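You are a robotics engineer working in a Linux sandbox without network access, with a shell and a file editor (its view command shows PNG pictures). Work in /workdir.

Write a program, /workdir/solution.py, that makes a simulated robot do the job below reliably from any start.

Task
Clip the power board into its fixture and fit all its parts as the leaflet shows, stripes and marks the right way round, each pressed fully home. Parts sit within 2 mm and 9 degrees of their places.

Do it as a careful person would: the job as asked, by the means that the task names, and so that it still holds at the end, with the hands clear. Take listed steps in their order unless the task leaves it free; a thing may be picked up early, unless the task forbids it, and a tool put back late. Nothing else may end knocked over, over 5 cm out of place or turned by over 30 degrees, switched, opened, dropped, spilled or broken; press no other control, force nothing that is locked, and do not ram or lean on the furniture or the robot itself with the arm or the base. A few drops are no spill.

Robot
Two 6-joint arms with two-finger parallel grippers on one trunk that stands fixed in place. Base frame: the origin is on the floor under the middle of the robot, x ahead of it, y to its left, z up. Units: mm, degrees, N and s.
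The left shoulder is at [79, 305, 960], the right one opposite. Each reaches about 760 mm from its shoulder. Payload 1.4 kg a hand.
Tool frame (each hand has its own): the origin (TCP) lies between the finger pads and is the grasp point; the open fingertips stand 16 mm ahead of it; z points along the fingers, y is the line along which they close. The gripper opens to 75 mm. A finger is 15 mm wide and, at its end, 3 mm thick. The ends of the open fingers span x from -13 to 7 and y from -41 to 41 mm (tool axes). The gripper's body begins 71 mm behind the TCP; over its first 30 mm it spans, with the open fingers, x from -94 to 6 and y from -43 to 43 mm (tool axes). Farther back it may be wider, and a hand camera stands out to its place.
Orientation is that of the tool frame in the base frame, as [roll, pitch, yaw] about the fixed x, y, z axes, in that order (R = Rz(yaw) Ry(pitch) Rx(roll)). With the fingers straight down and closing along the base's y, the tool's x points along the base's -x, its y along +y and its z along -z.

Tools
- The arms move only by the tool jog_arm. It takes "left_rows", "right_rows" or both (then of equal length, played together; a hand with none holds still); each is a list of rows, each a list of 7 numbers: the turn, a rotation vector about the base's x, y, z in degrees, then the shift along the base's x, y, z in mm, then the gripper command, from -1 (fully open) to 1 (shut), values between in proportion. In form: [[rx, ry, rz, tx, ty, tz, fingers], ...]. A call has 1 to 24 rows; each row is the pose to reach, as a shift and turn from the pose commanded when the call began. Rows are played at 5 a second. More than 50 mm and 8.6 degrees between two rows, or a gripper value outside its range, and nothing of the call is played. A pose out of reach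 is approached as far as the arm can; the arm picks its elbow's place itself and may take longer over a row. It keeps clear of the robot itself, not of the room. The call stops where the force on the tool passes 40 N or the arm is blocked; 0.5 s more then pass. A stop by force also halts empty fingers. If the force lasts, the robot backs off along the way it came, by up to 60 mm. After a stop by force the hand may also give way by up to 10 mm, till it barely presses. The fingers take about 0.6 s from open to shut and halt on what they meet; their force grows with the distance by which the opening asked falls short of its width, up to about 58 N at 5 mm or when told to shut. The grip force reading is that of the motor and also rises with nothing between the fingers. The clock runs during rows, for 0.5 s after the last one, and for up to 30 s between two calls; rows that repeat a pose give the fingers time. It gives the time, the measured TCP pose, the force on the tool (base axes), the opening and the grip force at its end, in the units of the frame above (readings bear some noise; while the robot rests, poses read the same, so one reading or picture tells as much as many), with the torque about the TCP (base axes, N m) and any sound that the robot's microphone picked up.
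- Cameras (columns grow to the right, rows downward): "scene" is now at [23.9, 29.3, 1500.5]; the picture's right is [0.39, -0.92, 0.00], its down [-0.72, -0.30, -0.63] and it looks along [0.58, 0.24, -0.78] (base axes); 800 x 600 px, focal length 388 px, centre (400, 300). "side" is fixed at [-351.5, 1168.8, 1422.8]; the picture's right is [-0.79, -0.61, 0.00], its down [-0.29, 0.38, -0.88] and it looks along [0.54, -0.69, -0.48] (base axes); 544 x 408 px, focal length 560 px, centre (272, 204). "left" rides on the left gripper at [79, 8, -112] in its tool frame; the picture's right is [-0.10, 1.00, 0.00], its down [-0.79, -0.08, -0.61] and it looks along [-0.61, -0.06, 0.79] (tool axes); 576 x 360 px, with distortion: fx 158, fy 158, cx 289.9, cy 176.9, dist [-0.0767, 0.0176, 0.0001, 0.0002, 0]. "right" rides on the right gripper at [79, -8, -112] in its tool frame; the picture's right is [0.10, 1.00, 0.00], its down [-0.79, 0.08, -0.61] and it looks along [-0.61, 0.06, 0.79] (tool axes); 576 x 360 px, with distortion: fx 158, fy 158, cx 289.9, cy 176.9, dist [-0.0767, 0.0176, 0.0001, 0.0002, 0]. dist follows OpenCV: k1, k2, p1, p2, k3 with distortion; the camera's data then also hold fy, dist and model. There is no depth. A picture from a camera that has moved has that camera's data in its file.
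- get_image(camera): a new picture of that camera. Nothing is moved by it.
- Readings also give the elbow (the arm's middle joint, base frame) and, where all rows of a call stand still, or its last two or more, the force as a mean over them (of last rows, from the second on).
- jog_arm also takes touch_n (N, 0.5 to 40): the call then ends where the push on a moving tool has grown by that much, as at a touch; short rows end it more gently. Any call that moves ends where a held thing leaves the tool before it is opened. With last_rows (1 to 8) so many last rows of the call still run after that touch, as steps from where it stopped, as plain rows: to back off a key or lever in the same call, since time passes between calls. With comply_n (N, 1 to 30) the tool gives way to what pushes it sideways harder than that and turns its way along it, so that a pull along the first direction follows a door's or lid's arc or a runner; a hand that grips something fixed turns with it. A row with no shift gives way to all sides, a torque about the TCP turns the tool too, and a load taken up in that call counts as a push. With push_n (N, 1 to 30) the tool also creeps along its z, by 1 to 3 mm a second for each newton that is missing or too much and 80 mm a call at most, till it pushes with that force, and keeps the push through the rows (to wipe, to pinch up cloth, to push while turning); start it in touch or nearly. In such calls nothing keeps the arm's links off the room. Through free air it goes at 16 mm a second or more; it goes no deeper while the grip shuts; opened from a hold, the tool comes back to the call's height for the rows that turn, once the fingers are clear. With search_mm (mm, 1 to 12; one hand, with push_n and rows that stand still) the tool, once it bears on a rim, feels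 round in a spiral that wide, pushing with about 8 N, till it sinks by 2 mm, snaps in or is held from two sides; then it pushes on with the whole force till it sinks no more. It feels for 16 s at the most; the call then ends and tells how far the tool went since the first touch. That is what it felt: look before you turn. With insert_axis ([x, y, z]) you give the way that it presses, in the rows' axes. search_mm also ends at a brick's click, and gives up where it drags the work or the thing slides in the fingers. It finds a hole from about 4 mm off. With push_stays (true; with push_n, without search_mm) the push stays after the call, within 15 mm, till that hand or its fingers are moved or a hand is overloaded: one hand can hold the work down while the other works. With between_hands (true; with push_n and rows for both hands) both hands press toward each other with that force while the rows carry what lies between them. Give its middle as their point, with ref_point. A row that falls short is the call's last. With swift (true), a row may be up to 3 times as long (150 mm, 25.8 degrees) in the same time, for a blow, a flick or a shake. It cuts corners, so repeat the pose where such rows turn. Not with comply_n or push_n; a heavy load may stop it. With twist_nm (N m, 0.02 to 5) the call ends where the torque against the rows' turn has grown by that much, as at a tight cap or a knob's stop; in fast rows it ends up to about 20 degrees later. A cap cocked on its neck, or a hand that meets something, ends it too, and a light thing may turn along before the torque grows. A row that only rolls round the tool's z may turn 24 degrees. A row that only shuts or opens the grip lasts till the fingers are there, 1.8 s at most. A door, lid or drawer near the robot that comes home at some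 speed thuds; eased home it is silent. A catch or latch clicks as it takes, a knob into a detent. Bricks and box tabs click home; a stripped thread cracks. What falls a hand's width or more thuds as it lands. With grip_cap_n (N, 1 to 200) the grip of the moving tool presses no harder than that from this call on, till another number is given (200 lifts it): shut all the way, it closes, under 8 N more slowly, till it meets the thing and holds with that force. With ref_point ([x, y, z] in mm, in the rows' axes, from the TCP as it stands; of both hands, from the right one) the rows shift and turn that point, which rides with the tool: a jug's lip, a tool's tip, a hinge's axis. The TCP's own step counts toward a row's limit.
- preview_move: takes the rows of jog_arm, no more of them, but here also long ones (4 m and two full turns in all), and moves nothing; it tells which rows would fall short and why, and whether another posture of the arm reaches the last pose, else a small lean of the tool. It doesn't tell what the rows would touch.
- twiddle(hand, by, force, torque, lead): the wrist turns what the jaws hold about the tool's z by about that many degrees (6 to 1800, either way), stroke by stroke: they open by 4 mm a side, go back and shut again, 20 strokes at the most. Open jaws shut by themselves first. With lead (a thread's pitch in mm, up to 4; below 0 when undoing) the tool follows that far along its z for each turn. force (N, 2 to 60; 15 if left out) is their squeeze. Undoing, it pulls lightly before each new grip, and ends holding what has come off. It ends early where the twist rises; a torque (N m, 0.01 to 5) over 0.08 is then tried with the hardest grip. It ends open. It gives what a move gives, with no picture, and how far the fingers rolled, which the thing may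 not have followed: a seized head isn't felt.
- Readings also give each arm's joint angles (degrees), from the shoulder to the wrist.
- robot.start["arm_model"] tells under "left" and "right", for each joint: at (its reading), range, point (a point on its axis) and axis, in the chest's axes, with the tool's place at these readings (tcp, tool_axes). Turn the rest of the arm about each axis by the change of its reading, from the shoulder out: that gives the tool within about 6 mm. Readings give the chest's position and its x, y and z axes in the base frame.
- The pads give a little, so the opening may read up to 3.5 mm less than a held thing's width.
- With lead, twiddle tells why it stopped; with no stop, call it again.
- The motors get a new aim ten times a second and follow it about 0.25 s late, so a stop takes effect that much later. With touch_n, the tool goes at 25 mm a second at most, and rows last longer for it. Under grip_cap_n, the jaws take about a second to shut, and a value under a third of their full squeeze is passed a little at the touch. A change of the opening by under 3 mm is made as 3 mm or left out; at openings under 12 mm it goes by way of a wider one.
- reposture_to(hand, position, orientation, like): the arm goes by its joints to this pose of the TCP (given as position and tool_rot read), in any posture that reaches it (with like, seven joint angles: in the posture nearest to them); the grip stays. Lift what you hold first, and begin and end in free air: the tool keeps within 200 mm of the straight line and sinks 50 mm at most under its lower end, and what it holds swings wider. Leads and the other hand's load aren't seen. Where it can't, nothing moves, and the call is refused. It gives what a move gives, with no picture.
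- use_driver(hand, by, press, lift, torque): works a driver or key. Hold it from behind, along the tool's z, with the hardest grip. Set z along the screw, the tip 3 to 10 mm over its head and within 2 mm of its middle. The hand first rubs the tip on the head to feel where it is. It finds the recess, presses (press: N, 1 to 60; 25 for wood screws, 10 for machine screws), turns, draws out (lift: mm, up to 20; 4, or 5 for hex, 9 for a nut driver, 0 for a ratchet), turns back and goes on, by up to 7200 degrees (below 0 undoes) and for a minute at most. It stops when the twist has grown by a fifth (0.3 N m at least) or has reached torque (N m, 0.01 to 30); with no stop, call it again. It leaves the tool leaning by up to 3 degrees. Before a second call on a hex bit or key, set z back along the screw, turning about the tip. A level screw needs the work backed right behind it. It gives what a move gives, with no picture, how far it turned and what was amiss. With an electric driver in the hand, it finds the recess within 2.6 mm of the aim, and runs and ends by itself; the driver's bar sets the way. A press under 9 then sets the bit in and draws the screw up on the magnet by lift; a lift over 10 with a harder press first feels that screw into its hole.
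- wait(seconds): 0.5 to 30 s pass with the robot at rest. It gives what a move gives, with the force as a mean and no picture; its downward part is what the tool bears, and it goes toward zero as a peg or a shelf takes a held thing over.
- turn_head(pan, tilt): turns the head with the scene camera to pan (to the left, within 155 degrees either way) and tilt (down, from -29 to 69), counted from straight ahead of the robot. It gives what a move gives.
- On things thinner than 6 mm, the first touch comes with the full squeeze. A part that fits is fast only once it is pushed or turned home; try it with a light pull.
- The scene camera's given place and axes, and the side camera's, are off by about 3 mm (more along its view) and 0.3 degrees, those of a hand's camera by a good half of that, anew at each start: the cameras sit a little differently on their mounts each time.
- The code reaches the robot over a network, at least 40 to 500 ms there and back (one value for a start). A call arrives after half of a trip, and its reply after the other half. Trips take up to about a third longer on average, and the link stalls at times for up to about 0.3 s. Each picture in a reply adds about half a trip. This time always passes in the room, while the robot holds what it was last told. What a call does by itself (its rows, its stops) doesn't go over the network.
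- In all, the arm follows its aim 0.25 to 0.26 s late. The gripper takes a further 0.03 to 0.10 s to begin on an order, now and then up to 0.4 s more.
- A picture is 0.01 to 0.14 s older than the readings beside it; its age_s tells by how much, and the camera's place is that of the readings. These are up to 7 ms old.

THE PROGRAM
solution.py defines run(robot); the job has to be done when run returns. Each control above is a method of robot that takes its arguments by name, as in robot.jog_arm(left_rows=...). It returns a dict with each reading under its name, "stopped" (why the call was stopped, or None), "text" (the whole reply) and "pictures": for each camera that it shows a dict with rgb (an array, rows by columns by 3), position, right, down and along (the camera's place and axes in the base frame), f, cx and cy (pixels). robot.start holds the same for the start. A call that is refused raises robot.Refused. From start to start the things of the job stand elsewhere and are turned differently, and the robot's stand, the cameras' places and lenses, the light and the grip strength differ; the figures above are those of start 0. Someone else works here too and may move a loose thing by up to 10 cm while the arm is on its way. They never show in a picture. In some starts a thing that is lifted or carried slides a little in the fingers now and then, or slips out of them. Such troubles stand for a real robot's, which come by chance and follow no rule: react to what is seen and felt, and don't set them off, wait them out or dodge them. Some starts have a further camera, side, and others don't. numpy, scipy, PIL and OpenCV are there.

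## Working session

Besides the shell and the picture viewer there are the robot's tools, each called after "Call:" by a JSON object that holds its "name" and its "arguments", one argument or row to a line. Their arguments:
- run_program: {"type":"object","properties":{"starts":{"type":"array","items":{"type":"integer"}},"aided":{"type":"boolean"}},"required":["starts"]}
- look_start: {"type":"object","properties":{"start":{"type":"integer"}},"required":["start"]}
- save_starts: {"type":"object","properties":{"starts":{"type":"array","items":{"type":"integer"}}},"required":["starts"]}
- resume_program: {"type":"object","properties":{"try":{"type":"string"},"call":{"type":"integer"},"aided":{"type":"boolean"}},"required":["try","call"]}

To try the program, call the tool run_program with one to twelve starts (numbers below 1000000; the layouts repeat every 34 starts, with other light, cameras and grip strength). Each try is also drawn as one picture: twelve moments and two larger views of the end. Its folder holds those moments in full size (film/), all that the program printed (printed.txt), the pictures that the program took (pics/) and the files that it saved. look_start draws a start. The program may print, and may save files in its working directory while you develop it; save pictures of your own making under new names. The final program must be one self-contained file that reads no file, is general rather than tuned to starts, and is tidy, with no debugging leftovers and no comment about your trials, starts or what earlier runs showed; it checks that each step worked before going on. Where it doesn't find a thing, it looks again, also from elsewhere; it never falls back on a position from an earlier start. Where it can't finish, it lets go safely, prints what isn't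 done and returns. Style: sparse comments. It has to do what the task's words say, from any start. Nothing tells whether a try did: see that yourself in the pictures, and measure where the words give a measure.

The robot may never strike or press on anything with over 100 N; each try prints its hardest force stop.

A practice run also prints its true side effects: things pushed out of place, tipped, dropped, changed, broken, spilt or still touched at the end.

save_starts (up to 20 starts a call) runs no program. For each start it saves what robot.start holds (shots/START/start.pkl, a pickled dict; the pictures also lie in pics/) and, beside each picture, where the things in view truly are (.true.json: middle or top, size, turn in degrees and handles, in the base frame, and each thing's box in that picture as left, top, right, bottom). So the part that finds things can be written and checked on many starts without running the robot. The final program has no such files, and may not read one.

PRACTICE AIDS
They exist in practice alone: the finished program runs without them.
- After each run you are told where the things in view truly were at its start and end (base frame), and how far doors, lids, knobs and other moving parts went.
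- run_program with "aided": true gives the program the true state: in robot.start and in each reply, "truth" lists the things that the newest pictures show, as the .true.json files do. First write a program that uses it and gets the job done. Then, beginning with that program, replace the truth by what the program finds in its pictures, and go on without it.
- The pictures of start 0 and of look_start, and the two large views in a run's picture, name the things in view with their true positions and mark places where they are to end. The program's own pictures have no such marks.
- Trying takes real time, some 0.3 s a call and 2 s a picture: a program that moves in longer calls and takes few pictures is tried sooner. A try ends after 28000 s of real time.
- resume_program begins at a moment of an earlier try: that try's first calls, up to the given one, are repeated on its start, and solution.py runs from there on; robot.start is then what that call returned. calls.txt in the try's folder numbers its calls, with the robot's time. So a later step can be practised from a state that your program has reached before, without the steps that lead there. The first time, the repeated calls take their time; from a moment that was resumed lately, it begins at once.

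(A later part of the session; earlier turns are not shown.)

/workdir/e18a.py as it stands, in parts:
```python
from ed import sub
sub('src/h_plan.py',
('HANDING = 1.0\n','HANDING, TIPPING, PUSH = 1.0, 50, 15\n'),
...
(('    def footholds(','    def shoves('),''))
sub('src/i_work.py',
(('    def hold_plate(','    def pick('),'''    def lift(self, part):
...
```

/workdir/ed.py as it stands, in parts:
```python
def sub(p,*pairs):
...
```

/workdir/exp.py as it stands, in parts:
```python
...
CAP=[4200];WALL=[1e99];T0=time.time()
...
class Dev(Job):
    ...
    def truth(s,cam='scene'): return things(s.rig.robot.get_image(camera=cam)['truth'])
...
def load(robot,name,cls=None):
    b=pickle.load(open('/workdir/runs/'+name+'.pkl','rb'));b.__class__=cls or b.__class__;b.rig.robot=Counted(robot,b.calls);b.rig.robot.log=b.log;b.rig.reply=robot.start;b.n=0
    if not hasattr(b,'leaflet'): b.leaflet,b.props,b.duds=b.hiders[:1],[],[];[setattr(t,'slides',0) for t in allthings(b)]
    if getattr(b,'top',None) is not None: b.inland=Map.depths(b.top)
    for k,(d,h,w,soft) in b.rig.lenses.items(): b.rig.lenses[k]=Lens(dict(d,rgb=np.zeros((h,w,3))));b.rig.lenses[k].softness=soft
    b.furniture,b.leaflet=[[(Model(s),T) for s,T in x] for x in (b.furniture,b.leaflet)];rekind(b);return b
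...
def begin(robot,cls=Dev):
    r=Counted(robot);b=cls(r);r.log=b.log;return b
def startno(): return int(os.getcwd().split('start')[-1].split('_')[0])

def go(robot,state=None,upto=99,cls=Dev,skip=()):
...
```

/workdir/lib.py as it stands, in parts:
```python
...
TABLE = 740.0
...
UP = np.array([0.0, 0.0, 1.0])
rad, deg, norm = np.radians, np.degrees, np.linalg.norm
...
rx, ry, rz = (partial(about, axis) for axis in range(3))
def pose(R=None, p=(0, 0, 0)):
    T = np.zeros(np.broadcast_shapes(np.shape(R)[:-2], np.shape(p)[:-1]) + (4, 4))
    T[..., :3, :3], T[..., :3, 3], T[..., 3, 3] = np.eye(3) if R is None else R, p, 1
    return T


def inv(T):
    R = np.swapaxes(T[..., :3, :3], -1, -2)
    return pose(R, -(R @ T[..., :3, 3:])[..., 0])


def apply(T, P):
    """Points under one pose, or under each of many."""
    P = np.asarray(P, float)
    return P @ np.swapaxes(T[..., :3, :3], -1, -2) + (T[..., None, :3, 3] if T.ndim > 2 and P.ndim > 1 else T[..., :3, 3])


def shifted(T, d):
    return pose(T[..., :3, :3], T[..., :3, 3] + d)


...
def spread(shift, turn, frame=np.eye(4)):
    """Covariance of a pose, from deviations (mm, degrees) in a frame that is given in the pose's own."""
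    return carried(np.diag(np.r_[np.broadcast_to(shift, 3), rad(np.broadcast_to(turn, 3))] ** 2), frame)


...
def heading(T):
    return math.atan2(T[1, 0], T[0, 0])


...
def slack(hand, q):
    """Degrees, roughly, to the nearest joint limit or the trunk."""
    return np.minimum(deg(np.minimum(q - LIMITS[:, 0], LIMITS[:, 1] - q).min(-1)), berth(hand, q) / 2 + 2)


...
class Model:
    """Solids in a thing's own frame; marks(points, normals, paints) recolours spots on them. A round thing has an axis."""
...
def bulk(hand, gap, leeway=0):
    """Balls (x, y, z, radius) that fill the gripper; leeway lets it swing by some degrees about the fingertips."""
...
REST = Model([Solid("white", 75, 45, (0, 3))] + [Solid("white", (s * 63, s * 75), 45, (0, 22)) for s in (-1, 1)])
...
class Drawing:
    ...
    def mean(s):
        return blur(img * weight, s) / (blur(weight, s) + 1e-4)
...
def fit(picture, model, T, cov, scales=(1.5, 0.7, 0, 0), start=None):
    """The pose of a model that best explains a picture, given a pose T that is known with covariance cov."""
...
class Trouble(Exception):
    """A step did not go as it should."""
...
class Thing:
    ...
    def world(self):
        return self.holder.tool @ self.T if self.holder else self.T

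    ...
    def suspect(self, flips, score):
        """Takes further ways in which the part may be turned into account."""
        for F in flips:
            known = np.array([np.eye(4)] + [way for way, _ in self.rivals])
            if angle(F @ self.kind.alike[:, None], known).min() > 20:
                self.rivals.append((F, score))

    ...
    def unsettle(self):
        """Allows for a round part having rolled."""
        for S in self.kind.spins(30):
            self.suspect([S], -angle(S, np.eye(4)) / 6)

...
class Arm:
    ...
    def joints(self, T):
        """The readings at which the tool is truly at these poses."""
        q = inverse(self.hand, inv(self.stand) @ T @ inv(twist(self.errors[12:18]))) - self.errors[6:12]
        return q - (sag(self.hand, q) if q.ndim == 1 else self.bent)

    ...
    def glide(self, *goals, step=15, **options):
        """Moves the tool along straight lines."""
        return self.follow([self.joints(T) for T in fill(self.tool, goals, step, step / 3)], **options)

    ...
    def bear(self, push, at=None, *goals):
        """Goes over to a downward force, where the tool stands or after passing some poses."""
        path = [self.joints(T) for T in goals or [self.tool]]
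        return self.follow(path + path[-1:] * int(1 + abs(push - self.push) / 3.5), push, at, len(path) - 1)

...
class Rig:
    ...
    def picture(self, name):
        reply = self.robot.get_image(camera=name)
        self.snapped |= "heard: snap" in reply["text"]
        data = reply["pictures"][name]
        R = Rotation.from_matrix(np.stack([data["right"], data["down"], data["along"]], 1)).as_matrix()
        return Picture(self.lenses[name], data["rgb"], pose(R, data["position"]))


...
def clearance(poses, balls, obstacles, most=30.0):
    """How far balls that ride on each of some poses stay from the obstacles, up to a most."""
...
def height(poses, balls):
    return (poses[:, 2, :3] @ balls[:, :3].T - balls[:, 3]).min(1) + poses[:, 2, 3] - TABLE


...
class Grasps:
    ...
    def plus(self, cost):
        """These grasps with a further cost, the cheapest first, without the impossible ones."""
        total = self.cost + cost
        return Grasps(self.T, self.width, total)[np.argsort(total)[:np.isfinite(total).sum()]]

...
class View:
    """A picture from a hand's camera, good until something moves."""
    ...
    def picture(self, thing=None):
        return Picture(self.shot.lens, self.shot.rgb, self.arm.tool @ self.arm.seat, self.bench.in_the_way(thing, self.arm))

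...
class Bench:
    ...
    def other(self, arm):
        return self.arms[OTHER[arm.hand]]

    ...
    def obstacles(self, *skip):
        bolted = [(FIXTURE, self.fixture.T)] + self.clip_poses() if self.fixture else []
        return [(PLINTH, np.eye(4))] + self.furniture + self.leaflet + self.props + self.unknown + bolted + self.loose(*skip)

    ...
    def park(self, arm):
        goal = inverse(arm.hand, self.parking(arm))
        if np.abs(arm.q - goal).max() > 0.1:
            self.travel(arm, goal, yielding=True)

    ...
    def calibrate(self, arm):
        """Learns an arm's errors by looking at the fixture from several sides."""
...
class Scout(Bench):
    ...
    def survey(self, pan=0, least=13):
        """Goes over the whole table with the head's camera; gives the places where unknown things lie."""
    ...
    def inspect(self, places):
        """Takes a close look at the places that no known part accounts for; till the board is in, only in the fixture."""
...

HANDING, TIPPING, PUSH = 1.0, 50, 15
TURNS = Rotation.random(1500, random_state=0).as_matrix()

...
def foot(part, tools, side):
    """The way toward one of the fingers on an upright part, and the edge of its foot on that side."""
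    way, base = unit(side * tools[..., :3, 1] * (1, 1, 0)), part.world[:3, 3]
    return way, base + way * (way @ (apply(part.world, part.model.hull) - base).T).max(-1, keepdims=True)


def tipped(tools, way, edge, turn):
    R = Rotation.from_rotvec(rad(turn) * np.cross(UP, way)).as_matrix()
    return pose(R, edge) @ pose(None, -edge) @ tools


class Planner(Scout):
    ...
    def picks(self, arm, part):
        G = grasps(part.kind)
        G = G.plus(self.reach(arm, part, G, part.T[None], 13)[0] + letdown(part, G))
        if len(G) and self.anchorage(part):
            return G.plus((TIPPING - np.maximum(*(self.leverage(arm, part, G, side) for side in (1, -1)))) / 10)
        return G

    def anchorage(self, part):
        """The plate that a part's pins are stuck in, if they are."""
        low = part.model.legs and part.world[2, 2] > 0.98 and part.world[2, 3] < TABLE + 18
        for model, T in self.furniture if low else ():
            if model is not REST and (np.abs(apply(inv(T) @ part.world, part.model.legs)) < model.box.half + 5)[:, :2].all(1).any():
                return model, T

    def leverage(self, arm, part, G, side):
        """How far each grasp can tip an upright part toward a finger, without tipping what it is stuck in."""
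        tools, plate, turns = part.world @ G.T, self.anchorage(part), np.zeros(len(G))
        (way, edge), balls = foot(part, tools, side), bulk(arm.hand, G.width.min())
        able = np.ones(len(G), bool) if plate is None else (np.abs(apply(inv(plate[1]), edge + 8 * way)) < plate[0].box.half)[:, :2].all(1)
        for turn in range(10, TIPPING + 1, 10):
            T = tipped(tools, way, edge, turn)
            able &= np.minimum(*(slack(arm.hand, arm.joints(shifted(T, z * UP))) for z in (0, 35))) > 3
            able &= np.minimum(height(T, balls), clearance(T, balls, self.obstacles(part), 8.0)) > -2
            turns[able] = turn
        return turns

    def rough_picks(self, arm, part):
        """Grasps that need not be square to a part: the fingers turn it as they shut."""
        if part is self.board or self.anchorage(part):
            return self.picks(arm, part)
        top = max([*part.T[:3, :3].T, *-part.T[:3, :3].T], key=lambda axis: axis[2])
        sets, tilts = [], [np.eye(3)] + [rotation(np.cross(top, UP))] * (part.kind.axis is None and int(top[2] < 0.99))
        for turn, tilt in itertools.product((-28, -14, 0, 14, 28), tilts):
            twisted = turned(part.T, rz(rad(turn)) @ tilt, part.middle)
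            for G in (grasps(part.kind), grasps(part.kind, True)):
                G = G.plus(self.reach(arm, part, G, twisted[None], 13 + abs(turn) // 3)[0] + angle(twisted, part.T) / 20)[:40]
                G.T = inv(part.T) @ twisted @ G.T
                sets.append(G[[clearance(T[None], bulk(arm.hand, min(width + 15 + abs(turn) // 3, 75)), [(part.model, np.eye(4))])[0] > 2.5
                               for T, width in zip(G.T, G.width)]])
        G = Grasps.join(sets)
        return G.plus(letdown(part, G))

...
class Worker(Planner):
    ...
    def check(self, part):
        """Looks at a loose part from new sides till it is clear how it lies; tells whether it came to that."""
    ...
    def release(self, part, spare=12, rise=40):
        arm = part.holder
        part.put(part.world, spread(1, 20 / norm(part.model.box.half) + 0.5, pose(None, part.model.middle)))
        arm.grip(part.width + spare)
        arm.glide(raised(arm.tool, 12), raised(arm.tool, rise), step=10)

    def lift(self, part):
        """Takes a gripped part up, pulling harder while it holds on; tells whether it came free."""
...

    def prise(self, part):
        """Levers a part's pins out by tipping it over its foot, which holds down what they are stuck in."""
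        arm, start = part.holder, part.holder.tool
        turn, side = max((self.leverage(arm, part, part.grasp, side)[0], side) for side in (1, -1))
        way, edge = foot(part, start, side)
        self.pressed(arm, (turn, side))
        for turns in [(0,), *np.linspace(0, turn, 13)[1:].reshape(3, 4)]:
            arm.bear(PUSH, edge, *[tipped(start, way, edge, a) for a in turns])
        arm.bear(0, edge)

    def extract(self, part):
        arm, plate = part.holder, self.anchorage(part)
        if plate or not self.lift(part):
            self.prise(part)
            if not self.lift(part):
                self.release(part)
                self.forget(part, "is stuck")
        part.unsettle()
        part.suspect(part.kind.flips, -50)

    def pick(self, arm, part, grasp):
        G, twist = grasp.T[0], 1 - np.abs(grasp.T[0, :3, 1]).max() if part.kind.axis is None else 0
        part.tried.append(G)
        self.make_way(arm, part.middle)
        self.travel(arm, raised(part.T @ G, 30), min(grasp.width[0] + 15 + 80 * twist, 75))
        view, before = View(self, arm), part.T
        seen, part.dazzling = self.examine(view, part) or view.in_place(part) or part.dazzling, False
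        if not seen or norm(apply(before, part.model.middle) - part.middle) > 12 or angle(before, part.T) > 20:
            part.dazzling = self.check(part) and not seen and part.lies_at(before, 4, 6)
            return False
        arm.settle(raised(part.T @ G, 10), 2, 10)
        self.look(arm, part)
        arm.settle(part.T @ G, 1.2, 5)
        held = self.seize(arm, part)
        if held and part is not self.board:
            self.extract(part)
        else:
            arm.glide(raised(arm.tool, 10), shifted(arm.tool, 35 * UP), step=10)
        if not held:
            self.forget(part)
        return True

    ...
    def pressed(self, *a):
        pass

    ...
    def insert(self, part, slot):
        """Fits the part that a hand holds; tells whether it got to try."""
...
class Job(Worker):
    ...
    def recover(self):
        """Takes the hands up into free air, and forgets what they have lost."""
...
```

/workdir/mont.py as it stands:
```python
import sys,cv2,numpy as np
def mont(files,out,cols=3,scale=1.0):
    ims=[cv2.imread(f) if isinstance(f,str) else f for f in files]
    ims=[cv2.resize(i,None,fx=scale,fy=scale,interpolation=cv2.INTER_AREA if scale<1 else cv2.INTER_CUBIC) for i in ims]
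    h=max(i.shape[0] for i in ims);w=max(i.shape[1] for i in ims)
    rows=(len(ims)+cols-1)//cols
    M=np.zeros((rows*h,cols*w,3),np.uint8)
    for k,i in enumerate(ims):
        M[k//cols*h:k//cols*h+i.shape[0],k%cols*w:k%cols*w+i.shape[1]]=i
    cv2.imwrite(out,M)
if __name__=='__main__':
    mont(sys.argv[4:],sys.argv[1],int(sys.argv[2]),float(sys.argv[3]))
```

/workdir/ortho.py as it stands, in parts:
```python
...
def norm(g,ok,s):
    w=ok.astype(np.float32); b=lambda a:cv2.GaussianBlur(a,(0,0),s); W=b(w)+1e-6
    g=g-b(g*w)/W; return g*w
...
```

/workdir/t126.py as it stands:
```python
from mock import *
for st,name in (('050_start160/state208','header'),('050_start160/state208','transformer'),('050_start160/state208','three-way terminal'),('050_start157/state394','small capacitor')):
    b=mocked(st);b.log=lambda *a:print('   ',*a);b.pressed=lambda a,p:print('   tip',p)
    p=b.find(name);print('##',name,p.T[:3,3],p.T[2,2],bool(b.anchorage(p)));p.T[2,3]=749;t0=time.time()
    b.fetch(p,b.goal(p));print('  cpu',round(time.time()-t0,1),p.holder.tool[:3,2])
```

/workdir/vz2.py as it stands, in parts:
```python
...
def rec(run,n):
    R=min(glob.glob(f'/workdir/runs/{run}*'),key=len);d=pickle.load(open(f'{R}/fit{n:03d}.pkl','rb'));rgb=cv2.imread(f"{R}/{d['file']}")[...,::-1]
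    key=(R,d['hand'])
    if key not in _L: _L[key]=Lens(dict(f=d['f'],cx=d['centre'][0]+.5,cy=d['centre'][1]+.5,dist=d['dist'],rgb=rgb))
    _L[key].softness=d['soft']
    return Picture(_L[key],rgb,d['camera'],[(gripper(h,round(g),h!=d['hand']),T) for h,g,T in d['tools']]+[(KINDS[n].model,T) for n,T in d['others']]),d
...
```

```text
truly, at the end (base frame, mm): power board middle [548.0, 269.0, 766.0], turned -100.0 degrees; signal header middle [474.0, -216.0, 759.0], turned -160.0 degrees; small capacitor middle [684.0, -143.0, 748.0], turned -175.0 degrees; small capacitor middle [639.0, -121.0, 748.0], turned 177.0 degrees; board relay middle [365.0, -41.0, 753.0], turned 137.0 degrees; board relay middle [523.0, -32.0, 754.0], turned -55.0 degrees; ring choke middle [343.0, 410.0, 756.0], turned -163.0 degrees; transformer middle [572.0, -382.0, 765.0], turned 125.0 degrees; three-way terminal middle [360.0, 190.0, 756.0], turned 92.0 degrees; four-way terminal middle [377.0, -129.0, 747.0], turned 148.0 degrees; large capacitor middle [417.0, 559.0, 752.0], turned -113.0 degrees; large capacitor middle [508.0, 34.0, 754.0], turned -176.0 degrees; finned regulator middle [385.0, -334.0, 751.0], turned 52.0 degrees; cartridge fuse middle [356.0, 58.0, 745.0], turned 33.0 degrees; narrow kitting plate middle [369.0, 229.0, 744.0], turned -106.0 degrees; wide kitting plate middle [526.0, -254.0, 755.0], turned -100.0 degrees
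truly, parts that move: front right swing clip turns from 0 (shut) to 90 (open) degrees: 0 at the start, 0 to 0 on the way, 0 at the end; back right swing clip turns from 0 (shut) to 90 (open) degrees: 0 at the start, 0 to 0 on the way, 0 at the end; front left swing clip turns from 0 (shut) to 90 (open) degrees: 0 at the start, 0 to 0 on the way, 0 at the end; back left swing clip turns from 0 (shut) to 90 (open) degrees: 0 at the start, 0 to 0 on the way, 0 at the end
three- 14 [([354, 232, 744], 0, -93)] -> [([367, 229, 795], 46, -102)] fit 0.56 -635 slid [-0.  0. -2.  2.  6.  1.]
trouble the right hand lost its hold
Traceback (most recent call last):
  File "solution.py", line 14, in run
    b.inspect([np.array(place,float)]);p=b.parts[-1];b.check(p);pl=b.anchorage(p);first=plates(View.last)
                                                                                        ~~~~~~^^^^^^^^^^^
  File "solution.py", line 11, in plates
    def plates(v): return [(np.round(t['centre']).astype(int).tolist(),round(t['tilt']),round(t['yaw'])) for t in v.true if 'plate' in t['name'] and norm((t['centre']-pl[1][:3,3])[:2])<80]
                                                                                                                                                                       ~~^^^
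TypeError: 'NoneType' object is not subscriptable

start 21: the program ran to its end; ended at 84 s after 43 calls; force stops 0; side effects: none; picture: runs/051_start21/film.png
truly, at the start (base frame, mm): power board middle [544.0, 402.0, 767.0], turned 101.0 degrees; signal header middle [406.0, -309.0, 746.0], turned -28.0 degrees; small capacitor middle [372.0, -31.0, 748.0], turned -141.0 degrees; small capacitor middle [605.0, -161.0, 759.0], turned -106.0 degrees; board relay middle [510.0, 55.0, 754.0], turned -155.0 degrees; board relay middle [604.0, -355.0, 753.0], turned 165.0 degrees; ring choke middle [401.0, 37.0, 756.0], turned 145.0 degrees; transformer middle [764.0, -194.0, 759.0], turned -170.0 degrees; three-way terminal middle [371.0, 103.0, 747.0], turned 10.0 degrees; four-way terminal middle [693.0, -236.0, 747.0], turned 63.0 degrees; large capacitor middle [314.0, 172.0, 752.0], turned -100.0 degrees; large capacitor middle [280.0, 260.0, 752.0], turned -145.0 degrees; finned regulator middle [451.0, -314.0, 751.0], turned -10.0 degrees; cartridge fuse middle [435.0, -66.0, 745.0], turned 164.0 degrees; front left swing clip middle [465.0, 192.0, 759.0], turned to 0.0 degrees (shut 0.0, open 90.0); front right swing clip middle [504.0, -23.0, 759.0], turned to 0.0 degrees (shut 0.0, open 90.0)
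truly, at the end (base frame, mm): power board middle [544.0, 402.0, 767.0], turned 101.0 degrees; signal header middle [406.0, -309.0, 746.0], turned -28.0 degrees; small capacitor middle [372.0, -31.0, 748.0], turned -141.0 degrees; small capacitor middle [597.0, -161.0, 763.0], turned -100.0 degrees; board relay middle [510.0, 55.0, 754.0], turned -155.0 degrees; board relay middle [604.0, -355.0, 753.0], turned 165.0 degrees; ring choke middle [401.0, 37.0, 756.0], turned 145.0 degrees; transformer middle [764.0, -194.0, 759.0], turned -170.0 degrees; three-way terminal middle [371.0, 103.0, 747.0], turned 10.0 degrees; four-way terminal middle [693.0, -236.0, 747.0], turned 63.0 degrees; large capacitor middle [314.0, 172.0, 752.0], turned -100.0 degrees; large capacitor middle [280.0, 260.0, 752.0], turned -145.0 degrees; finned regulator middle [450.0, -314.0, 751.0], turned -8.0 degrees; cartridge fuse middle [435.0, -66.0, 745.0], turned 164.0 degrees; wide kitting plate middle [543.0, -213.0, 749.0], turned -79.0 degrees; back right swing clip middle [567.0, -11.0, 759.0], turned to 0.0 degrees (shut 0.0, open 90.0)
truly, parts that move: front left swing clip turns from 0 (shut) to 90 (open) degrees: 0 at the start, 0 to 0 on the way, 0 at the end; front right swing clip turns from 0 (shut) to 90 (open) degrees: 0 at the start, 0 to 0 on the way, 0 at the end; back right swing clip turns from 0 (shut) to 90 (open) degrees: 0 at the start, 0 to 0 on the way, 0 at the end; back left swing clip turns from 0 (shut) to 90 (open) degrees: 0 at the start, 0 to 0 on the way, 0 at the end
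small  16 [([551, -208, 749], 0, -79)] -> [([542, -213, 761], 6, -78)] fit 0.23 -335 slid [-0.  0.  1.  0.  1.  0.]

start 55: the program ran to its end; ended at 85 s after 40 calls; force stops 0; side effects: none; picture: runs/051_start55/film.png
truly, at the start (base frame, mm): power board middle [544.0, 402.0, 767.0], turned 101.0 degrees; signal header middle [406.0, -309.0, 746.0], turned -28.0 degrees; small capacitor middle [372.0, -31.0, 748.0], turned -141.0 degrees; small capacitor middle [605.0, -161.0, 759.0], turned -106.0 degrees; board relay middle [510.0, 55.0, 754.0], turned -155.0 degrees; board relay middle [604.0, -355.0, 753.0], turned 165.0 degrees; ring choke middle [401.0, 37.0, 756.0], turned 145.0 degrees; transformer middle [764.0, -194.0, 759.0], turned -170.0 degrees; three-way terminal middle [371.0, 103.0, 747.0], turned 10.0 degrees; four-way terminal middle [693.0, -236.0, 747.0], turned 63.0 degrees; large capacitor middle [314.0, 172.0, 752.0], turned -100.0 degrees; large capacitor middle [280.0, 260.0, 752.0], turned -145.0 degrees; finned regulator middle [451.0, -314.0, 751.0], turned -10.0 degrees; cartridge fuse middle [435.0, -66.0, 745.0], turned 164.0 degrees; front left swing clip middle [465.0, 192.0, 759.0], turned to 0.0 degrees (shut 0.0, open 90.0); front right swing clip middle [504.0, -23.0, 759.0], turned to 0.0 degrees (shut 0.0, open 90.0)
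truly, at the end (base frame, mm): power board middle [544.0, 402.0, 767.0], turned 101.0 degrees; signal header middle [406.0, -309.0, 746.0], turned -28.0 degrees; small capacitor middle [372.0, -31.0, 748.0], turned -141.0 degrees; small capacitor middle [725.0, -146.0, 755.0], turned -146.0 degrees; board relay middle [510.0, 55.0, 754.0], turned -155.0 degrees; board relay middle [604.0, -355.0, 753.0], turned 165.0 degrees; ring choke middle [401.0, 37.0, 756.0], turned 145.0 degrees; transformer middle [764.0, -194.0, 759.0], turned -170.0 degrees; three-way terminal middle [371.0, 103.0, 747.0], turned 10.0 degrees; four-way terminal middle [693.0, -236.0, 747.0], turned 63.0 degrees; large capacitor middle [314.0, 172.0, 752.0], turned -100.0 degrees; large capacitor middle [280.0, 260.0, 752.0], turned -145.0 degrees; finned regulator middle [451.0, -314.0, 751.0], turned -10.0 degrees; cartridge fuse middle [435.0, -66.0, 745.0], turned 164.0 degrees; wide kitting plate middle [554.0, -210.0, 749.0], turned -78.0 degrees; back right swing clip middle [567.0, -11.0, 759.0], turned to 0.0 degrees (shut 0.0, open 90.0)
truly, parts that move: front left swing clip turns from 0 (shut) to 90 (open) degrees: 0 at the start, 0 to 0 on the way, 0 at the end; front right swing clip turns from 0 (shut) to 90 (open) degrees: 0 at the start, 0 to 0 on the way, 0 at the end; back right swing clip turns from 0 (shut) to 90 (open) degrees: 0 at the start, 0 to 0 on the way, 0 at the end; back left swing clip turns from 0 (shut) to 90 (open) degrees: 0 at the start, 0 to 0 on the way, 0 at the end
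small  16 [([551, -208, 749], 0, -79)] -> [([554, -210, 749], 0, -78)] fit 0.36 225 slid [ 0. -0.  2. -2. -4.  0.]

start 89: the program ran to its end; ended at 84 s after 42 calls; force stops 0; side effects: none; picture: runs/051_start89/film.png
truly, at the start (base frame, mm): power board middle [544.0, 402.0, 767.0], turned 101.0 degrees; signal header middle [406.0, -309.0, 746.0], turned -28.0 degrees; small capacitor middle [372.0, -31.0, 748.0], turned -141.0 degrees; small capacitor middle [605.0, -161.0, 759.0], turned -106.0 degrees; board relay middle [510.0, 55.0, 754.0], turned -154.0 degrees; board relay middle [604.0, -354.0, 753.0], turned 165.0 degrees; ring choke middle [401.0, 37.0, 756.0], turned 145.0 degrees; transformer middle [764.0, -194.0, 759.0], turned -170.0 degrees; three-way terminal middle [371.0, 104.0, 747.0], turned 10.0 degrees; four-way terminal middle [694.0, -236.0, 747.0], turned 63.0 degrees; large capacitor middle [314.0, 172.0, 752.0], turned -100.0 degrees; large capacitor middle [280.0, 260.0, 752.0], turned -145.0 degrees; finned regulator middle [451.0, -314.0, 751.0], turned -10.0 degrees; cartridge fuse middle [435.0, -66.0, 745.0], turned 164.0 degrees; front left swing clip middle [465.0, 192.0, 759.0], turned to 0.0 degrees (shut 0.0, open 90.0); back left swing clip middle [527.0, 204.0, 759.0], turned to 0.0 degrees (shut 0.0, open 90.0)
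truly, at the end (base frame, mm): power board middle [544.0, 402.0, 767.0], turned 101.0 degrees; signal header middle [406.0, -309.0, 746.0], turned -28.0 degrees; small capacitor middle [372.0, -31.0, 748.0], turned -141.0 degrees; small capacitor middle [676.0, -162.0, 748.0], turned 99.0 degrees; board relay middle [510.0, 55.0, 754.0], turned -154.0 degrees; board relay middle [604.0, -354.0, 753.0], turned 165.0 degrees; ring choke middle [401.0, 37.0, 756.0], turned 145.0 degrees; transformer middle [764.0, -194.0, 759.0], turned -170.0 degrees; three-way terminal middle [371.0, 104.0, 747.0], turned 10.0 degrees; four-way terminal middle [694.0, -236.0, 747.0], turned 63.0 degrees; large capacitor middle [314.0, 172.0, 752.0], turned -100.0 degrees; large capacitor middle [280.0, 260.0, 752.0], turned -145.0 degrees; finned regulator middle [451.0, -314.0, 751.0], turned -10.0 degrees; cartridge fuse middle [435.0, -66.0, 745.0], turned 164.0 degrees; wide kitting plate middle [549.0, -212.0, 749.0], turned -78.0 degrees; back right swing clip middle [567.0, -11.0, 759.0], turned to 0.0 degrees (shut 0.0, open 90.0)
truly, parts that move: front left swing clip turns from 0 (shut) to 90 (open) degrees: 0 at the start, 0 to 0 on the way, 0 at the end; back left swing clip turns from 0 (shut) to 90 (open) degrees: 0 at the start, 0 to 0 on the way, 0 at the end; front right swing clip turns from 0 (shut) to 90 (open) degrees: 0 at the start, 0 to 0 on the way, 0 at the end; back right swing clip turns from 0 (shut) to 90 (open) degrees: 0 at the start, 0 to 0 on the way, 0 at the end
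small  16 [([551, -208, 749], 0, -79)] -> [([549, -212, 749], 0, -78)] fit 0.3 -109 slid [ 1. -0.  1. -2. -3.  0.]

start 123: the program ran to its end; ended at 100 s after 44 calls; force stops 0; side effects: none; picture: runs/051_start123/film.png
truly, at the start (base frame, mm): power board middle [544.0, 402.0, 767.0], turned 101.0 degrees; signal header middle [406.0, -309.0, 746.0], turned -28.0 degrees; small capacitor middle [372.0, -31.0, 748.0], turned -141.0 degrees; small capacitor middle [605.0, -161.0, 759.0], turned -106.0 degrees; board relay middle [510.0, 55.0, 754.0], turned -155.0 degrees; board relay middle [604.0, -355.0, 753.0], turned 165.0 degrees; ring choke middle [401.0, 37.0, 756.0], turned 145.0 degrees; transformer middle [764.0, -194.0, 759.0], turned -170.0 degrees; three-way terminal middle [371.0, 103.0, 747.0], turned 10.0 degrees; four-way terminal middle [693.0, -236.0, 747.0], turned 63.0 degrees; large capacitor middle [314.0, 172.0, 752.0], turned -100.0 degrees; large capacitor middle [280.0, 260.0, 752.0], turned -145.0 degrees; finned regulator middle [451.0, -314.0, 751.0], turned -10.0 degrees; cartridge fuse middle [435.0, -66.0, 745.0], turned 164.0 degrees; front left swing clip middle [465.0, 192.0, 759.0], turned to 0.0 degrees (shut 0.0, open 90.0); back left swing clip middle [527.0, 203.0, 759.0], turned to 0.0 degrees (shut 0.0, open 90.0)
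truly, at the end (base frame, mm): power board middle [544.0, 402.0, 767.0], turned 101.0 degrees; signal header middle [406.0, -309.0, 746.0], turned -28.0 degrees; small capacitor middle [372.0, -31.0, 748.0], turned -141.0 degrees; small capacitor middle [601.0, -186.0, 757.0], turned -152.0 degrees; board relay middle [510.0, 55.0, 754.0], turned -155.0 degrees; board relay middle [604.0, -355.0, 753.0], turned 165.0 degrees; ring choke middle [401.0, 37.0, 756.0], turned 145.0 degrees; transformer middle [764.0, -194.0, 759.0], turned -170.0 degrees; three-way terminal middle [371.0, 103.0, 747.0], turned 10.0 degrees; four-way terminal middle [693.0, -236.0, 747.0], turned 63.0 degrees; large capacitor middle [314.0, 172.0, 752.0], turned -100.0 degrees; large capacitor middle [280.0, 260.0, 752.0], turned -145.0 degrees; finned regulator middle [451.0, -314.0, 751.0], turned -10.0 degrees; cartridge fuse middle [435.0, -66.0, 745.0], turned 164.0 degrees; wide kitting plate middle [552.0, -210.0, 749.0], turned -77.0 degrees; back right swing clip middle [567.0, -11.0, 759.0], turned to 0.0 degrees (shut 0.0, open 90.0)
truly, parts that move: front left swing clip turns from 0 (shut) to 90 (open) degrees: 0 at the start, 0 to 0 on the way, 0 at the end; back left swing clip turns from 0 (shut) to 90 (open) degrees: 0 at the start, 0 to 0 on the way, 0 at the end; front right swing clip turns from 0 (shut) to 90 (open) degrees: 0 at the start, 0 to 0 on the way, 0 at the end; back right swing clip turns from 0 (shut) to 90 (open) degrees: 0 at the start, 0 to 0 on the way, 0 at the end
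small  16 [([551, -208, 749], 0, -79)] -> [([552, -210, 749], 0, -77)] fit 0.32 114 slid [ -2.   1.   3.  -2.  13. -31.]

start 157: the program ran to its end; ended at 84 s after 40 calls; force stops 0; side effects: none; picture: runs/051_start157/film.png
truly, at the start (base frame, mm): power board middle [544.0, 402.0, 767.0], turned 101.0 degrees; signal header middle [406.0, -309.0, 746.0], turned -28.0 degrees; small capacitor middle [372.0, -31.0, 748.0], turned -141.0 degrees; small capacitor middle [605.0, -161.0, 759.0], turned -106.0 degrees; board relay middle [510.0, 55.0, 754.0], turned -155.0 degrees; board relay middle [604.0, -355.0, 753.0], turned 165.0 degrees; ring choke middle [401.0, 37.0, 756.0], turned 145.0 degrees; transformer middle [764.0, -194.0, 759.0], turned -170.0 degrees; three-way terminal middle [371.0, 103.0, 747.0], turned 10.0 degrees; four-way terminal middle [693.0, -236.0, 747.0], turned 63.0 degrees; large capacitor middle [314.0, 172.0, 752.0], turned -100.0 degrees; large capacitor middle [280.0, 260.0, 752.0], turned -145.0 degrees; finned regulator middle [451.0, -314.0, 751.0], turned -10.0 degrees; cartridge fuse middle [435.0, -66.0, 745.0], turned 164.0 degrees; front left swing clip middle [465.0, 192.0, 759.0], turned to 0.0 degrees (shut 0.0, open 90.0); back left swing clip middle [527.0, 203.0, 759.0], turned to 0.0 degrees (shut 0.0, open 90.0)
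truly, at the end (base frame, mm): power board middle [544.0, 402.0, 767.0], turned 101.0 degrees; signal header middle [406.0, -309.0, 746.0], turned -28.0 degrees; small capacitor middle [372.0, -31.0, 748.0], turned -141.0 degrees; small capacitor middle [623.0, -190.0, 757.0], turned -150.0 degrees; board relay middle [510.0, 55.0, 754.0], turned -155.0 degrees; board relay middle [604.0, -355.0, 753.0], turned 165.0 degrees; ring choke middle [401.0, 37.0, 756.0], turned 145.0 degrees; transformer middle [764.0, -194.0, 759.0], turned -170.0 degrees; three-way terminal middle [371.0, 103.0, 747.0], turned 10.0 degrees; four-way terminal middle [693.0, -236.0, 747.0], turned 63.0 degrees; large capacitor middle [314.0, 172.0, 752.0], turned -100.0 degrees; large capacitor middle [280.0, 260.0, 752.0], turned -145.0 degrees; finned regulator middle [451.0, -314.0, 751.0], turned -10.0 degrees; cartridge fuse middle [435.0, -66.0, 745.0], turned 164.0 degrees; wide kitting plate middle [549.0, -209.0, 749.0], turned -79.0 degrees; back right swing clip middle [567.0, -11.0, 759.0], turned to 0.0 degrees (shut 0.0, open 90.0)
truly, parts that move: front left swing clip turns from 0 (shut) to 90 (open) degrees: 0 at the start, 0 to 0 on the way, 0 at the end; back left swing clip turns from 0 (shut) to 90 (open) degrees: 0 at the start, 0 to 0 on the way, 0 at the end; front right swing clip turns from 0 (shut) to 90 (open) degrees: 0 at the start, 0 to 0 on the way, 0 at the end; back right swing clip turns from 0 (shut) to 90 (open) degrees: 0 at the start, 0 to 0 on the way, 0 at the end
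small  16 [([551, -208, 749], 0, -79)] -> [([549, -209, 749], 0, -79)] fit 0.42 355 slid [ 1. -1.  1. -2. -2. -0.]
```

```bash
cd /workdir && for s in 92 160 126; do echo "## $s"; grep -v "see\|weigh" runs/051_start$s/log.txt | cut -c1-170; done; python - <<'E'
import glob,json,re
for s in (24,92,194):
    print('##',s);last=None
    for f in sorted(glob.glob(f'/workdir/runs/051_start{s}/pics/*.true.json'))[:0]: print(f)
import os;print(os.listdir('/workdir/runs/051_start92/pics')[:6])
import pickle,sys;sys.path.insert(0,'/workdir')
from exp import *
for s in (24,92,194):
    print('##',s)
    for f in sorted(glob.glob(f'/workdir/runs/051_start{s}/fit*.pkl')):
        d=pickle.load(open(f,'rb'))
        if 'true' in d: print(f[-7:-4],[(t['name'][:5],np.round(t['centre']).astype(int).tolist(),round(t['tilt']),round(t['yaw'])) for t in d['true'] if t['name'][:4] in('wide','tran')])
E
```

```text
## 92
10  furn [(2084, 0.46), (2082, 0.46)]
10  furn [(927, 0.73)]
10  furn [(957, 0.82)]
10  furn [(-144, 0.33)]
82 ident 16 [354. 193.] three-wa 613 M0.24 m0.92 p0.94 |
109   seize left True 29.1 30 [ 0.3 -0.   0.  -0.  -0.1 -0.1]
109   press (np.float64(40.0), 1) [0.2 0.7 0.3] [ 106.7 -178.2  -12.1]
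114   !! ['stopped in row 5 (left hand): the held thing left the tool; the commanded pose is now the measured one']
121 ident 20 [ 471. -248.] header 723 M0.37 m0.96 p0.96 | fuse 192 M0.14 m0.81 p0.41 |
147   seize right True 23.4 24 [-0.   1.8  0.   0.5 -0.   0.1]
147   press (np.float64(40.0), 1) [-0.2 -0.6 -0.6] [518.9  19.  -65.2]
165 ident 26 [ 607. -380.]
173 ident 27 [ 607. -380.]
## 160
8  furn [(2213, 0.47), (2219, 0.47)]
8  furn [(924, 0.75)]
8  furn [(984, 0.82)]
8  furn [(-135, 0.35)]
80 ident 16 [354. 193.] three-wa 914 M0.32 m0.90 p0.95 |
104   seize left True 13.0 14 [ 0.   0.5 -0.  -0.2  0.  -0.2]
104   press (np.float64(40.0), -1) [-0.3 -0.6  1. ] [ 104.3 -177.8  -15.8]
112   !! ['stopped in row 5 (left hand): the held thing left the tool; the commanded pose is now the measured one']
117 ident 20 [ 471. -248.] header 673 M0.35 m0.96 p0.95 |
141   seize right True 22.8 24 [ 0.   0.8  0.   0.4 -0.  -0.3]
141   press (np.float64(40.0), 1) [-0.9 -0.8  2.1] [517.4  34.5 -74.2]
159 ident 26 [ 607. -380.] transfor 2795 M0.63 m0.90 p0.94 |
177 ident 29 [ 607.9 -378.5] transfor 2374 M0.20 m0.57 p0.78 | large ca 543 M0.14 m0.72 p0.46 |
199 ident 32 [ 596.5 -368.8] transfor 1713 M0.50 m0.89 p0.94 |
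## 126
9  furn [(2496, 0.49), (2501, 0.49)]
9  furn [(845, 0.74)]
9  furn [(857, 0.8)]
9  furn [(-112, 0.32)]
78 ident 16 [354. 193.] three-wa 603 M0.23 m0.92 p0.93 |
101   seize left True 13.0 14 [-0.   0.4  0.   0.  -0.   0. ]
101   press (np.float64(50.0), -1) [ 0.3 -0.6  1.2] [ 105.6 -179.3  -12.6]
118 ident 22 [ 471. -248.] header 557 M0.30 m0.96 p0.91 |
140   seize right True 23.4 24 [ 0.   0.9  0.   0.  -0.  -0.2]
140   press (np.float64(50.0), 1) [ 1.2  0.  -0.7] [519.7  18.1 -63.3]
145   !! ['stopped in row 4 (right hand): the held thing left the tool; the commanded pose is now the measured one']
154 ident 26 [ 607. -380.] transfor 1482 M0.43 m0.82 p0.93 |
164 ident 29 [ 602.2 -395.3] transfor 4285 M0.60 m0.81 p0.94 |
## 24
## 92
## 194
['014_left.png', '093_right.json', '078_right.png', '101_right.png', '024_left.png', '047_right.json']
## 24
016 [('trans', [607, -380, 762], 1, 135)]
021 [('trans', [607, -380, 762], 1, 135)]
022 [('trans', [607, -380, 762], 1, 135)]
027 [('trans', [599, -379, 763], 14, 136), ('wide ', [522, -269, 751], 1, -85)]
028 [('trans', [592, -382, 766], 39, 140)]
029 [('trans', [578, -363, 766], 36, 135)]
032 [('trans', [585, -351, 765], 33, 136)]
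## 92
016 [('trans', [607, -380, 762], 1, 135)]
020 [('trans', [607, -380, 762], 1, 135)]
025 [('trans', [601, -385, 762], 11, 133), ('wide ', [529, -272, 750], 1, -88)]
026 [('trans', [608, -455, 765], 28, 131), ('wide ', [546, -334, 754], 3, -93)]
027 [('trans', [584, -458, 765], 27, 124), ('wide ', [537, -331, 754], 3, -99)]
## 194
016 [('trans', [607, -380, 762], 1, 135)]
021 [('trans', [607, -380, 762], 1, 135)]
022 [('trans', [607, -380, 762], 1, 135)]
027 [('trans', [599, -383, 762], 10, 133), ('wide ', [528, -270, 750], 1, -88)]
028 [('trans', [585, -390, 765], 30, 132)]
029 [('trans', [576, -373, 765], 34, 131)]
032 [('trans', [579, -367, 765], 32, 131)]
035 [('trans', [579, -367, 765], 32, 131)]
```

View /workdir/runs/051_start92/film.png

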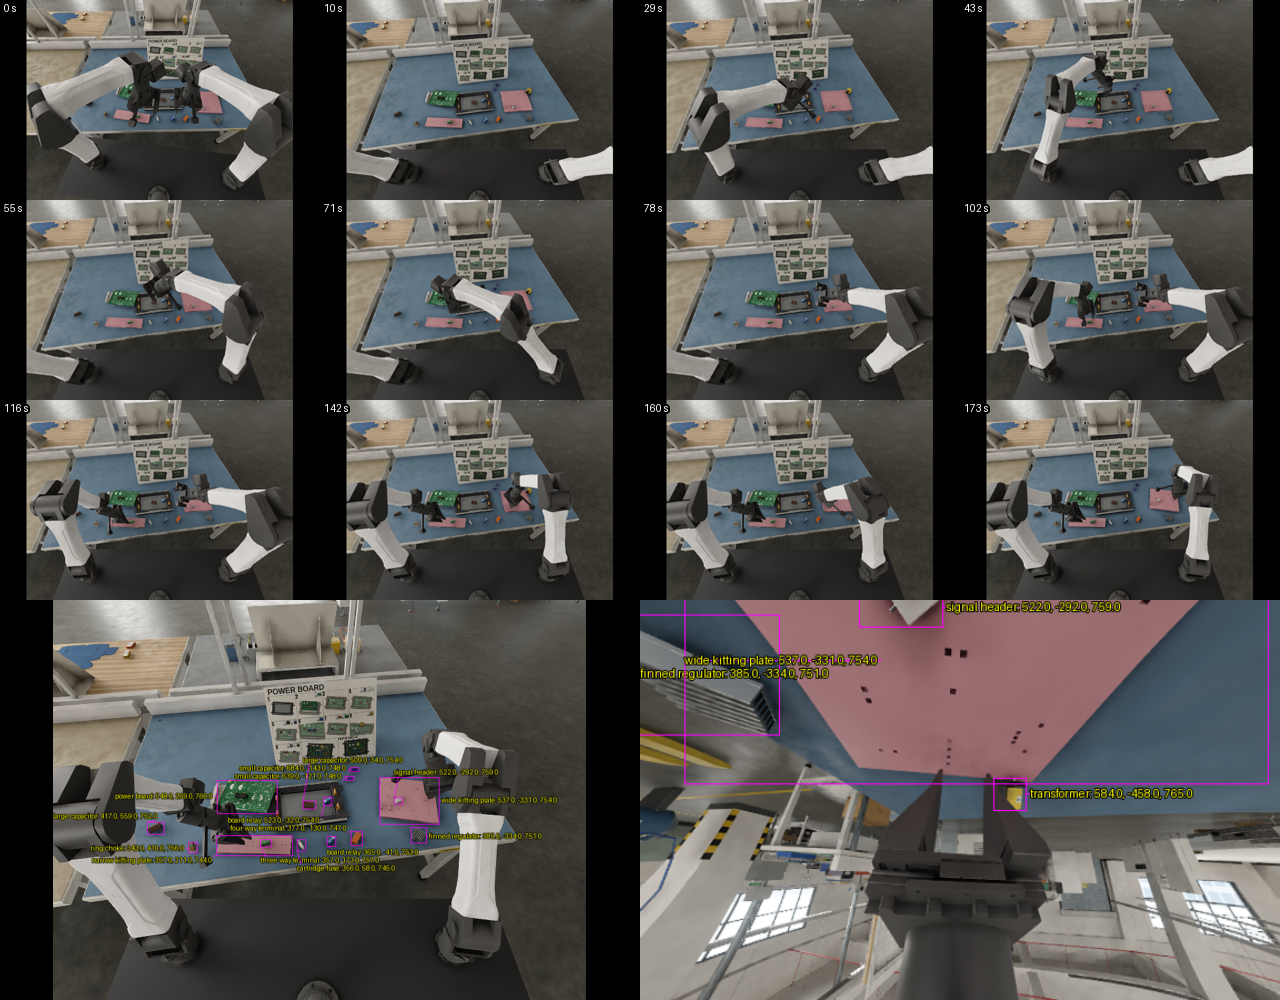

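```bash
cd /workdir && sed -n 1,40p vz2.py | cut -c1-260 && cat > t127.py <<'E'
from vz2 import *
import glob
for f in sorted(glob.glob('/workdir/runs/051_start*/fit*.pkl')):
    d=pickle.load(open(f,'rb'))
    if 'plate' not in d: continue
    run,n=f.split('/')[-2],int(f[-7:-4]);P=rec(run,n)[0] if isinstance(rec(run,n),tuple) else rec(run,n)
    m,T=Model(d['plate'][0]),d['plate'][1];t=min((t for t in d['true'] if 'plate' in t['name']),key=lambda t:norm((t['centre']-T[:3,3])[:2]))
    tool=[x[2] for x in d['tools'] if x[0]==d['hand']][0];q=apply(inv(T),apply(tool,TIP))*(1,1,0);t0=time.time()
    out=[]
    for z in (0,30):
        e=fit(P,m,shifted(T,z*UP),spread(10,(10,10,5)),(4,4,2.5,1.5,.7,0));out.append(f"z{apply(e.T,q)[2]-TABLE:5.0f} t{deg(math.acos(e.T[2,2])):3.0f} m{e.match:5.2f} g{e.gain:6.0f}")
    print(run[9:],t['name'][:4],t['centre'][2],round(t['tilt']),*out,round(time.time()-t0,1),sep=' | ')
E
python t127.py
```

```text
from exp import *
from mont import mont
import glob
_L={}
def rec(run,n):
    R=min(glob.glob(f'/workdir/runs/{run}*'),key=len);d=pickle.load(open(f'{R}/fit{n:03d}.pkl','rb'));rgb=cv2.imread(f"{R}/{d['file']}")[...,::-1]
    key=(R,d['hand'])
    if key not in _L: _L[key]=Lens(dict(f=d['f'],cx=d['centre'][0]+.5,cy=d['centre'][1]+.5,dist=d['dist'],rgb=rgb))
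    _L[key].softness=d['soft']
    return Picture(_L[key],rgb,d['camera'],[(gripper(h,round(g),h!=d['hand']),T) for h,g,T in d['tools']]+[(KINDS[n].model,T) for n,T in d['others']]),d
def crop(P,c,r=45,size=240,gam=.65):
    u,v=P.project(np.array(c,float));u=int(u);v=int(v)
    i=np.pad(P.rgb,((r,r),(r,r),(0,0)))[v:v+2*r,u:u+2*r]
    return cv2.resize((255*(i[::-1,::-1,::-1]/255)**gam).astype(np.uint8),(size,size),interpolation=cv2.INTER_CUBIC)
class Dummy:
    start={'t':0};Refused=Exception
def offline(name,cls=None):
    b=load(Dummy(),name,cls);b.log=print;return b
def multi(model,T,Ps,cov=None,n=3):
    for it in range(n):
        c=spread(4,8,pose(None,model.middle)) if cov is None or it else cov
        for P in Ps:
            e=fit(P,model,T,c+spread(.5,.3),(1.5,.8,0,0) if not it else (.7,0,0))
            if e.match>.3: T,c=e.T,e.cov
    return T
def shows(model,T,Ps,size=200,cov=None):
    es=[fit(P,model,T,cov if cov is not None else spread(1,1),(0,0)) for P in Ps];print([round(float(e.match),2) for e in es])
    return [show(e.last,size) for e in es if e.last]
123 | wide | 749.0 | 0 | z    3 t  1 m 0.32 g   110 | z   50 t  2 m 0.04 g  -745 | 2.1
126 | narr | 794.0 | 42 | z -100 t 78 m 0.86 g  -205 | z  116 t 18 m 0.05 g -1062 | 0.4
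157 | wide | 749.0 | 0 | z    1 t  1 m 0.43 g   364 | z   45 t  4 m 0.04 g -1636 | 2.0
160 | wide | 750.0 | 1 | z   -2 t  1 m 0.75 g   964 | z   64 t  9 m 0.25 g  -631 | 0.6
194 | narr | 780.0 | 33 | z   43 t 82 m 0.04 g  -944 | z   83 t 12 m 0.12 g -1133 | 0.4
194 | wide | 750.0 | 1 | z    2 t  1 m 0.79 g  1044 | z   71 t 18 m 0.03 g -1898 | 0.5
21 | wide | 761.0 | 6 | z    1 t  5 m 0.24 g  -298 | z   25 t  7 m 0.17 g  -809 | 1.6
228 | narr | 795.0 | 46 | z  -51 t 52 m 0.82 g  -265 | z   90 t 30 m 0.16 g  -713 | 0.4
24 | narr | 781.0 | 13 | z   38 t  9 m 0.76 g   872 | z   37 t 12 m 0.78 g  1090 | 0.4
24 | wide | 751.0 | 1 | z    3 t  2 m 0.73 g  1032 | z   82 t 34 m 0.06 g -1712 | 0.6
55 | wide | 749.0 | 0 | z    1 t  2 m 0.34 g   104 | z   42 t  3 m 0.13 g -1436 | 1.8
58 | narr | 785.0 | 25 | z   47 t 21 m 0.59 g   299 | z   44 t 12 m 0.69 g   895 | 0.4
58 | wide | 750.0 | 1 | z    1 t  1 m 0.77 g   995 | z   43 t 11 m 0.14 g -1060 | 0.6
89 | wide | 749.0 | 0 | z    0 t  1 m 0.31 g  -122 | z   49 t  3 m 0.13 g -1424 | 1.9
92 | wide | 750.0 | 1 | z    2 t  1 m 0.77 g  1550 | z   70 t 18 m 0.04 g -1893 | 0.5
```

```bash
cd /workdir && cat > e18b.py <<'E'
from ed import sub
sub('src/h_plan.py',
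('HANDING, TIPPING, PUSH = 1.0, 50, 15\n','HANDING, TIPPING, PUSH = 1.0, 32, 15\n'),
(('        if len(G) and self.anchorage(part):','    def rough_picks('),'''        if len(G) and self.anchorage(part):
            best = np.maximum(*(np.multiply(*self.leverage(arm, part, G, side)) for side in (1, -1)))
            return G.plus((best.max() - best) / 6 + 3 * (1 + (part.T @ G.T)[:, 2, 2]))
        return G

    def anchorage(self, part):
        """The plate that a part's pins are stuck in, if they are."""
        low = part.model.legs and part.world[2, 2] > 0.7 and apply(part.world, part.model.legs)[:, 2].min() < TABLE + 16
        for model, T in self.furniture if low else ():
            if model is not REST and (np.abs(apply(inv(T) @ part.world, part.model.legs)) < model.box.half + 8)[:, :2].all(1).any():
                return model, T

    def leverage(self, arm, part, G, side):
        """How far each grasp can tip a standing part toward a finger, and how well what it is stuck in then stays down."""
        tools, plate, turns, able = part.world @ G.T, self.anchorage(part), np.zeros(len(G)), np.ones(len(G), bool)
        (way, edge), balls = foot(part, tools, side), bulk(arm.hand, G.width.min())
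        for turn in np.linspace(0, TIPPING, 5)[1:]:
            T = tipped(tools, way, edge, turn)
            able &= np.minimum(*(slack(arm.hand, arm.joints(shifted(T, z * UP))) for z in (0, 35))) > 3
            able &= np.minimum(height(T, balls), clearance(T, balls, self.obstacles(part), 8.0)) > -2
            turns[able] = turn
        if not plate:
            return turns, np.ones(len(G))
        return turns, np.mean([(np.abs(apply(inv(plate[1]), edge + d * way)) < plate[0].box.half)[:, :2].all(1) for d in range(0, 100, 10)], 0)

'''))
sub('src/i_work.py',
(('    def prise(','    def pick('),'''    def prise(self, part):
        """Levers a part's pins out by tipping it over its foot, which holds down what they are stuck in."""
        arm, start = part.holder, part.holder.tool
        side, turn, _ = max(((side, *np.ravel(self.leverage(arm, part, part.grasp, side))) for side in (1, -1)), key=lambda o: o[1] * (o[2] + 0.01))
        way, edge = foot(part, start, side)
        self.pressed(arm, (turn, side, _, way, start[2, 2]))
        for turns in [(0,), *np.linspace(0, turn, 13)[1:].reshape(3, 4)]:
            arm.bear(PUSH, edge, *[tipped(start, way, edge, a) for a in turns])
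        arm.bear(0, edge)

    def stays_down(self, arm, plate):
        """Whether a plate under a hand still lies on the table; notes where it has slid to."""
        model, T = plate
        found = fit(View(self, arm).picture(), model, T, spread(10, (10, 10, 5)), (4, 4, 2.5, 1.5, 0.7, 0)).T
        if flat := abs(found[2, 3] - TABLE) < 9 and found[2, 2] > math.cos(rad(3.5)):
            self.furniture = [(model, pose(rz(heading(found)), (*found[:2, 3], TABLE))) if m is model else (m, P) for m, P in self.furniture]
        return flat

    def extract(self, part):
        """Takes a gripped part up from where it stands or lies; leaves it there if its pins don't let go."""
        arm, plate, start = part.holder, self.anchorage(part), part.holder.tool
        if plate or not self.lift(part):
            self.prise(part)
            low = arm.tool
            if not self.lift(part) or plate and not self.stays_down(arm, plate):
                arm.glide(low, start, step=10)
                self.release(part)
                raise Trouble(f"the {part.name} is stuck")
        part.unsettle()
        part.suspect(part.kind.flips, -50)

'''))
E
python e18b.py && python build.py && python t126.py 2>&1 | tail -20 && cat > solution.py <<'E'
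import sys; sys.path.insert(0,'/workdir')
from exp import *
import lib
V={24:(20,15),58:(32,15),92:(32,8),126:(32,24),160:(24,8),194:(40,15),228:(24,24),262:(32,15),296:(32,8),330:(24,15),364:(24,8),398:(32,24)}
def run(robot):
    b=begin(robot);lib.TIPPING,lib.PUSH=V[startno()];CAP[0]=300;three=startno()<250
    b.survey()
    for arm in b.arms.values():
        if (arm.hand=='left')==three: b.park(b.other(arm));b.calibrate(arm)
    b.mounted=True;arm=b.arms['left' if three else 'right'];b.nearer=lambda p:arm
    def plates(): return [(t['name'][:3],*np.round(t['centre']).astype(int).tolist(),round(t['tilt']),round(t['yaw'])) for t in View.last.true if t['name'][:4] in (('narr','thre') if three else ('wide','tran'))]
    sd=b.stays_down
    def stays(a,p): r=sd(a,p);print(' stays',r,plates());return r
    b.stays_down=stays
    for name in ('three',) if three else ('signal','transf'):
      for k in range(4):
        try:
            t=[t for c in (arm.hand,'scene') for t in b.truth(c) if t['name'].startswith(name)]
            b.parts=[];b.duds=[];b.unknown=[];b.inspect([np.r_[t[0]['centre'][:2],750.]]);p=b.parts[-1];b.check(p)
            G=b.picks(arm,p);print(name,G.width[:1],bool(b.anchorage(p)))
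            if not b.pick(arm,p,G[:1]): continue
            View(b,arm);print(' free',plates());b.release(p);break
        except (Trouble,IndexError) as e: print(' trouble',e);b.recover();b.park(arm)
        except SystemExit: return
E
```

```text
## header [ 486.2 -245.8  752.4] 0.9983596945180953 True
    plan header 1.4971643597534097 right (np.int64(24), array([  3.5,   0. ,  24.2, 175.3,   0. , -41. ]))
   tip (np.float64(32.0), -1, np.float64(1.0), array([ 0.6, -0.8, -0. ]), np.float64(-0.9043372414086286))
Traceback (most recent call last):
  File "/workdir/t126.py", line 5, in <module>
    b.fetch(p,b.goal(p));print('  cpu',round(time.time()-t0,1),p.holder.tool[:3,2])
    ~~~~~~~^^^^^^^^^^^^^
  File "/workdir/lib.py", line 3006, in fetch
    elif self.pick(arm, part, grasp):
         ~~~~~~~~~^^^^^^^^^^^^^^^^^^
  File "/workdir/lib.py", line 2702, in pick
    self.extract(part)
    ~~~~~~~~~~~~^^^^^^
  File "/workdir/lib.py", line 2683, in extract
    raise Trouble(f"the {part.name} is stuck")
lib.Trouble: the header is stuck
```

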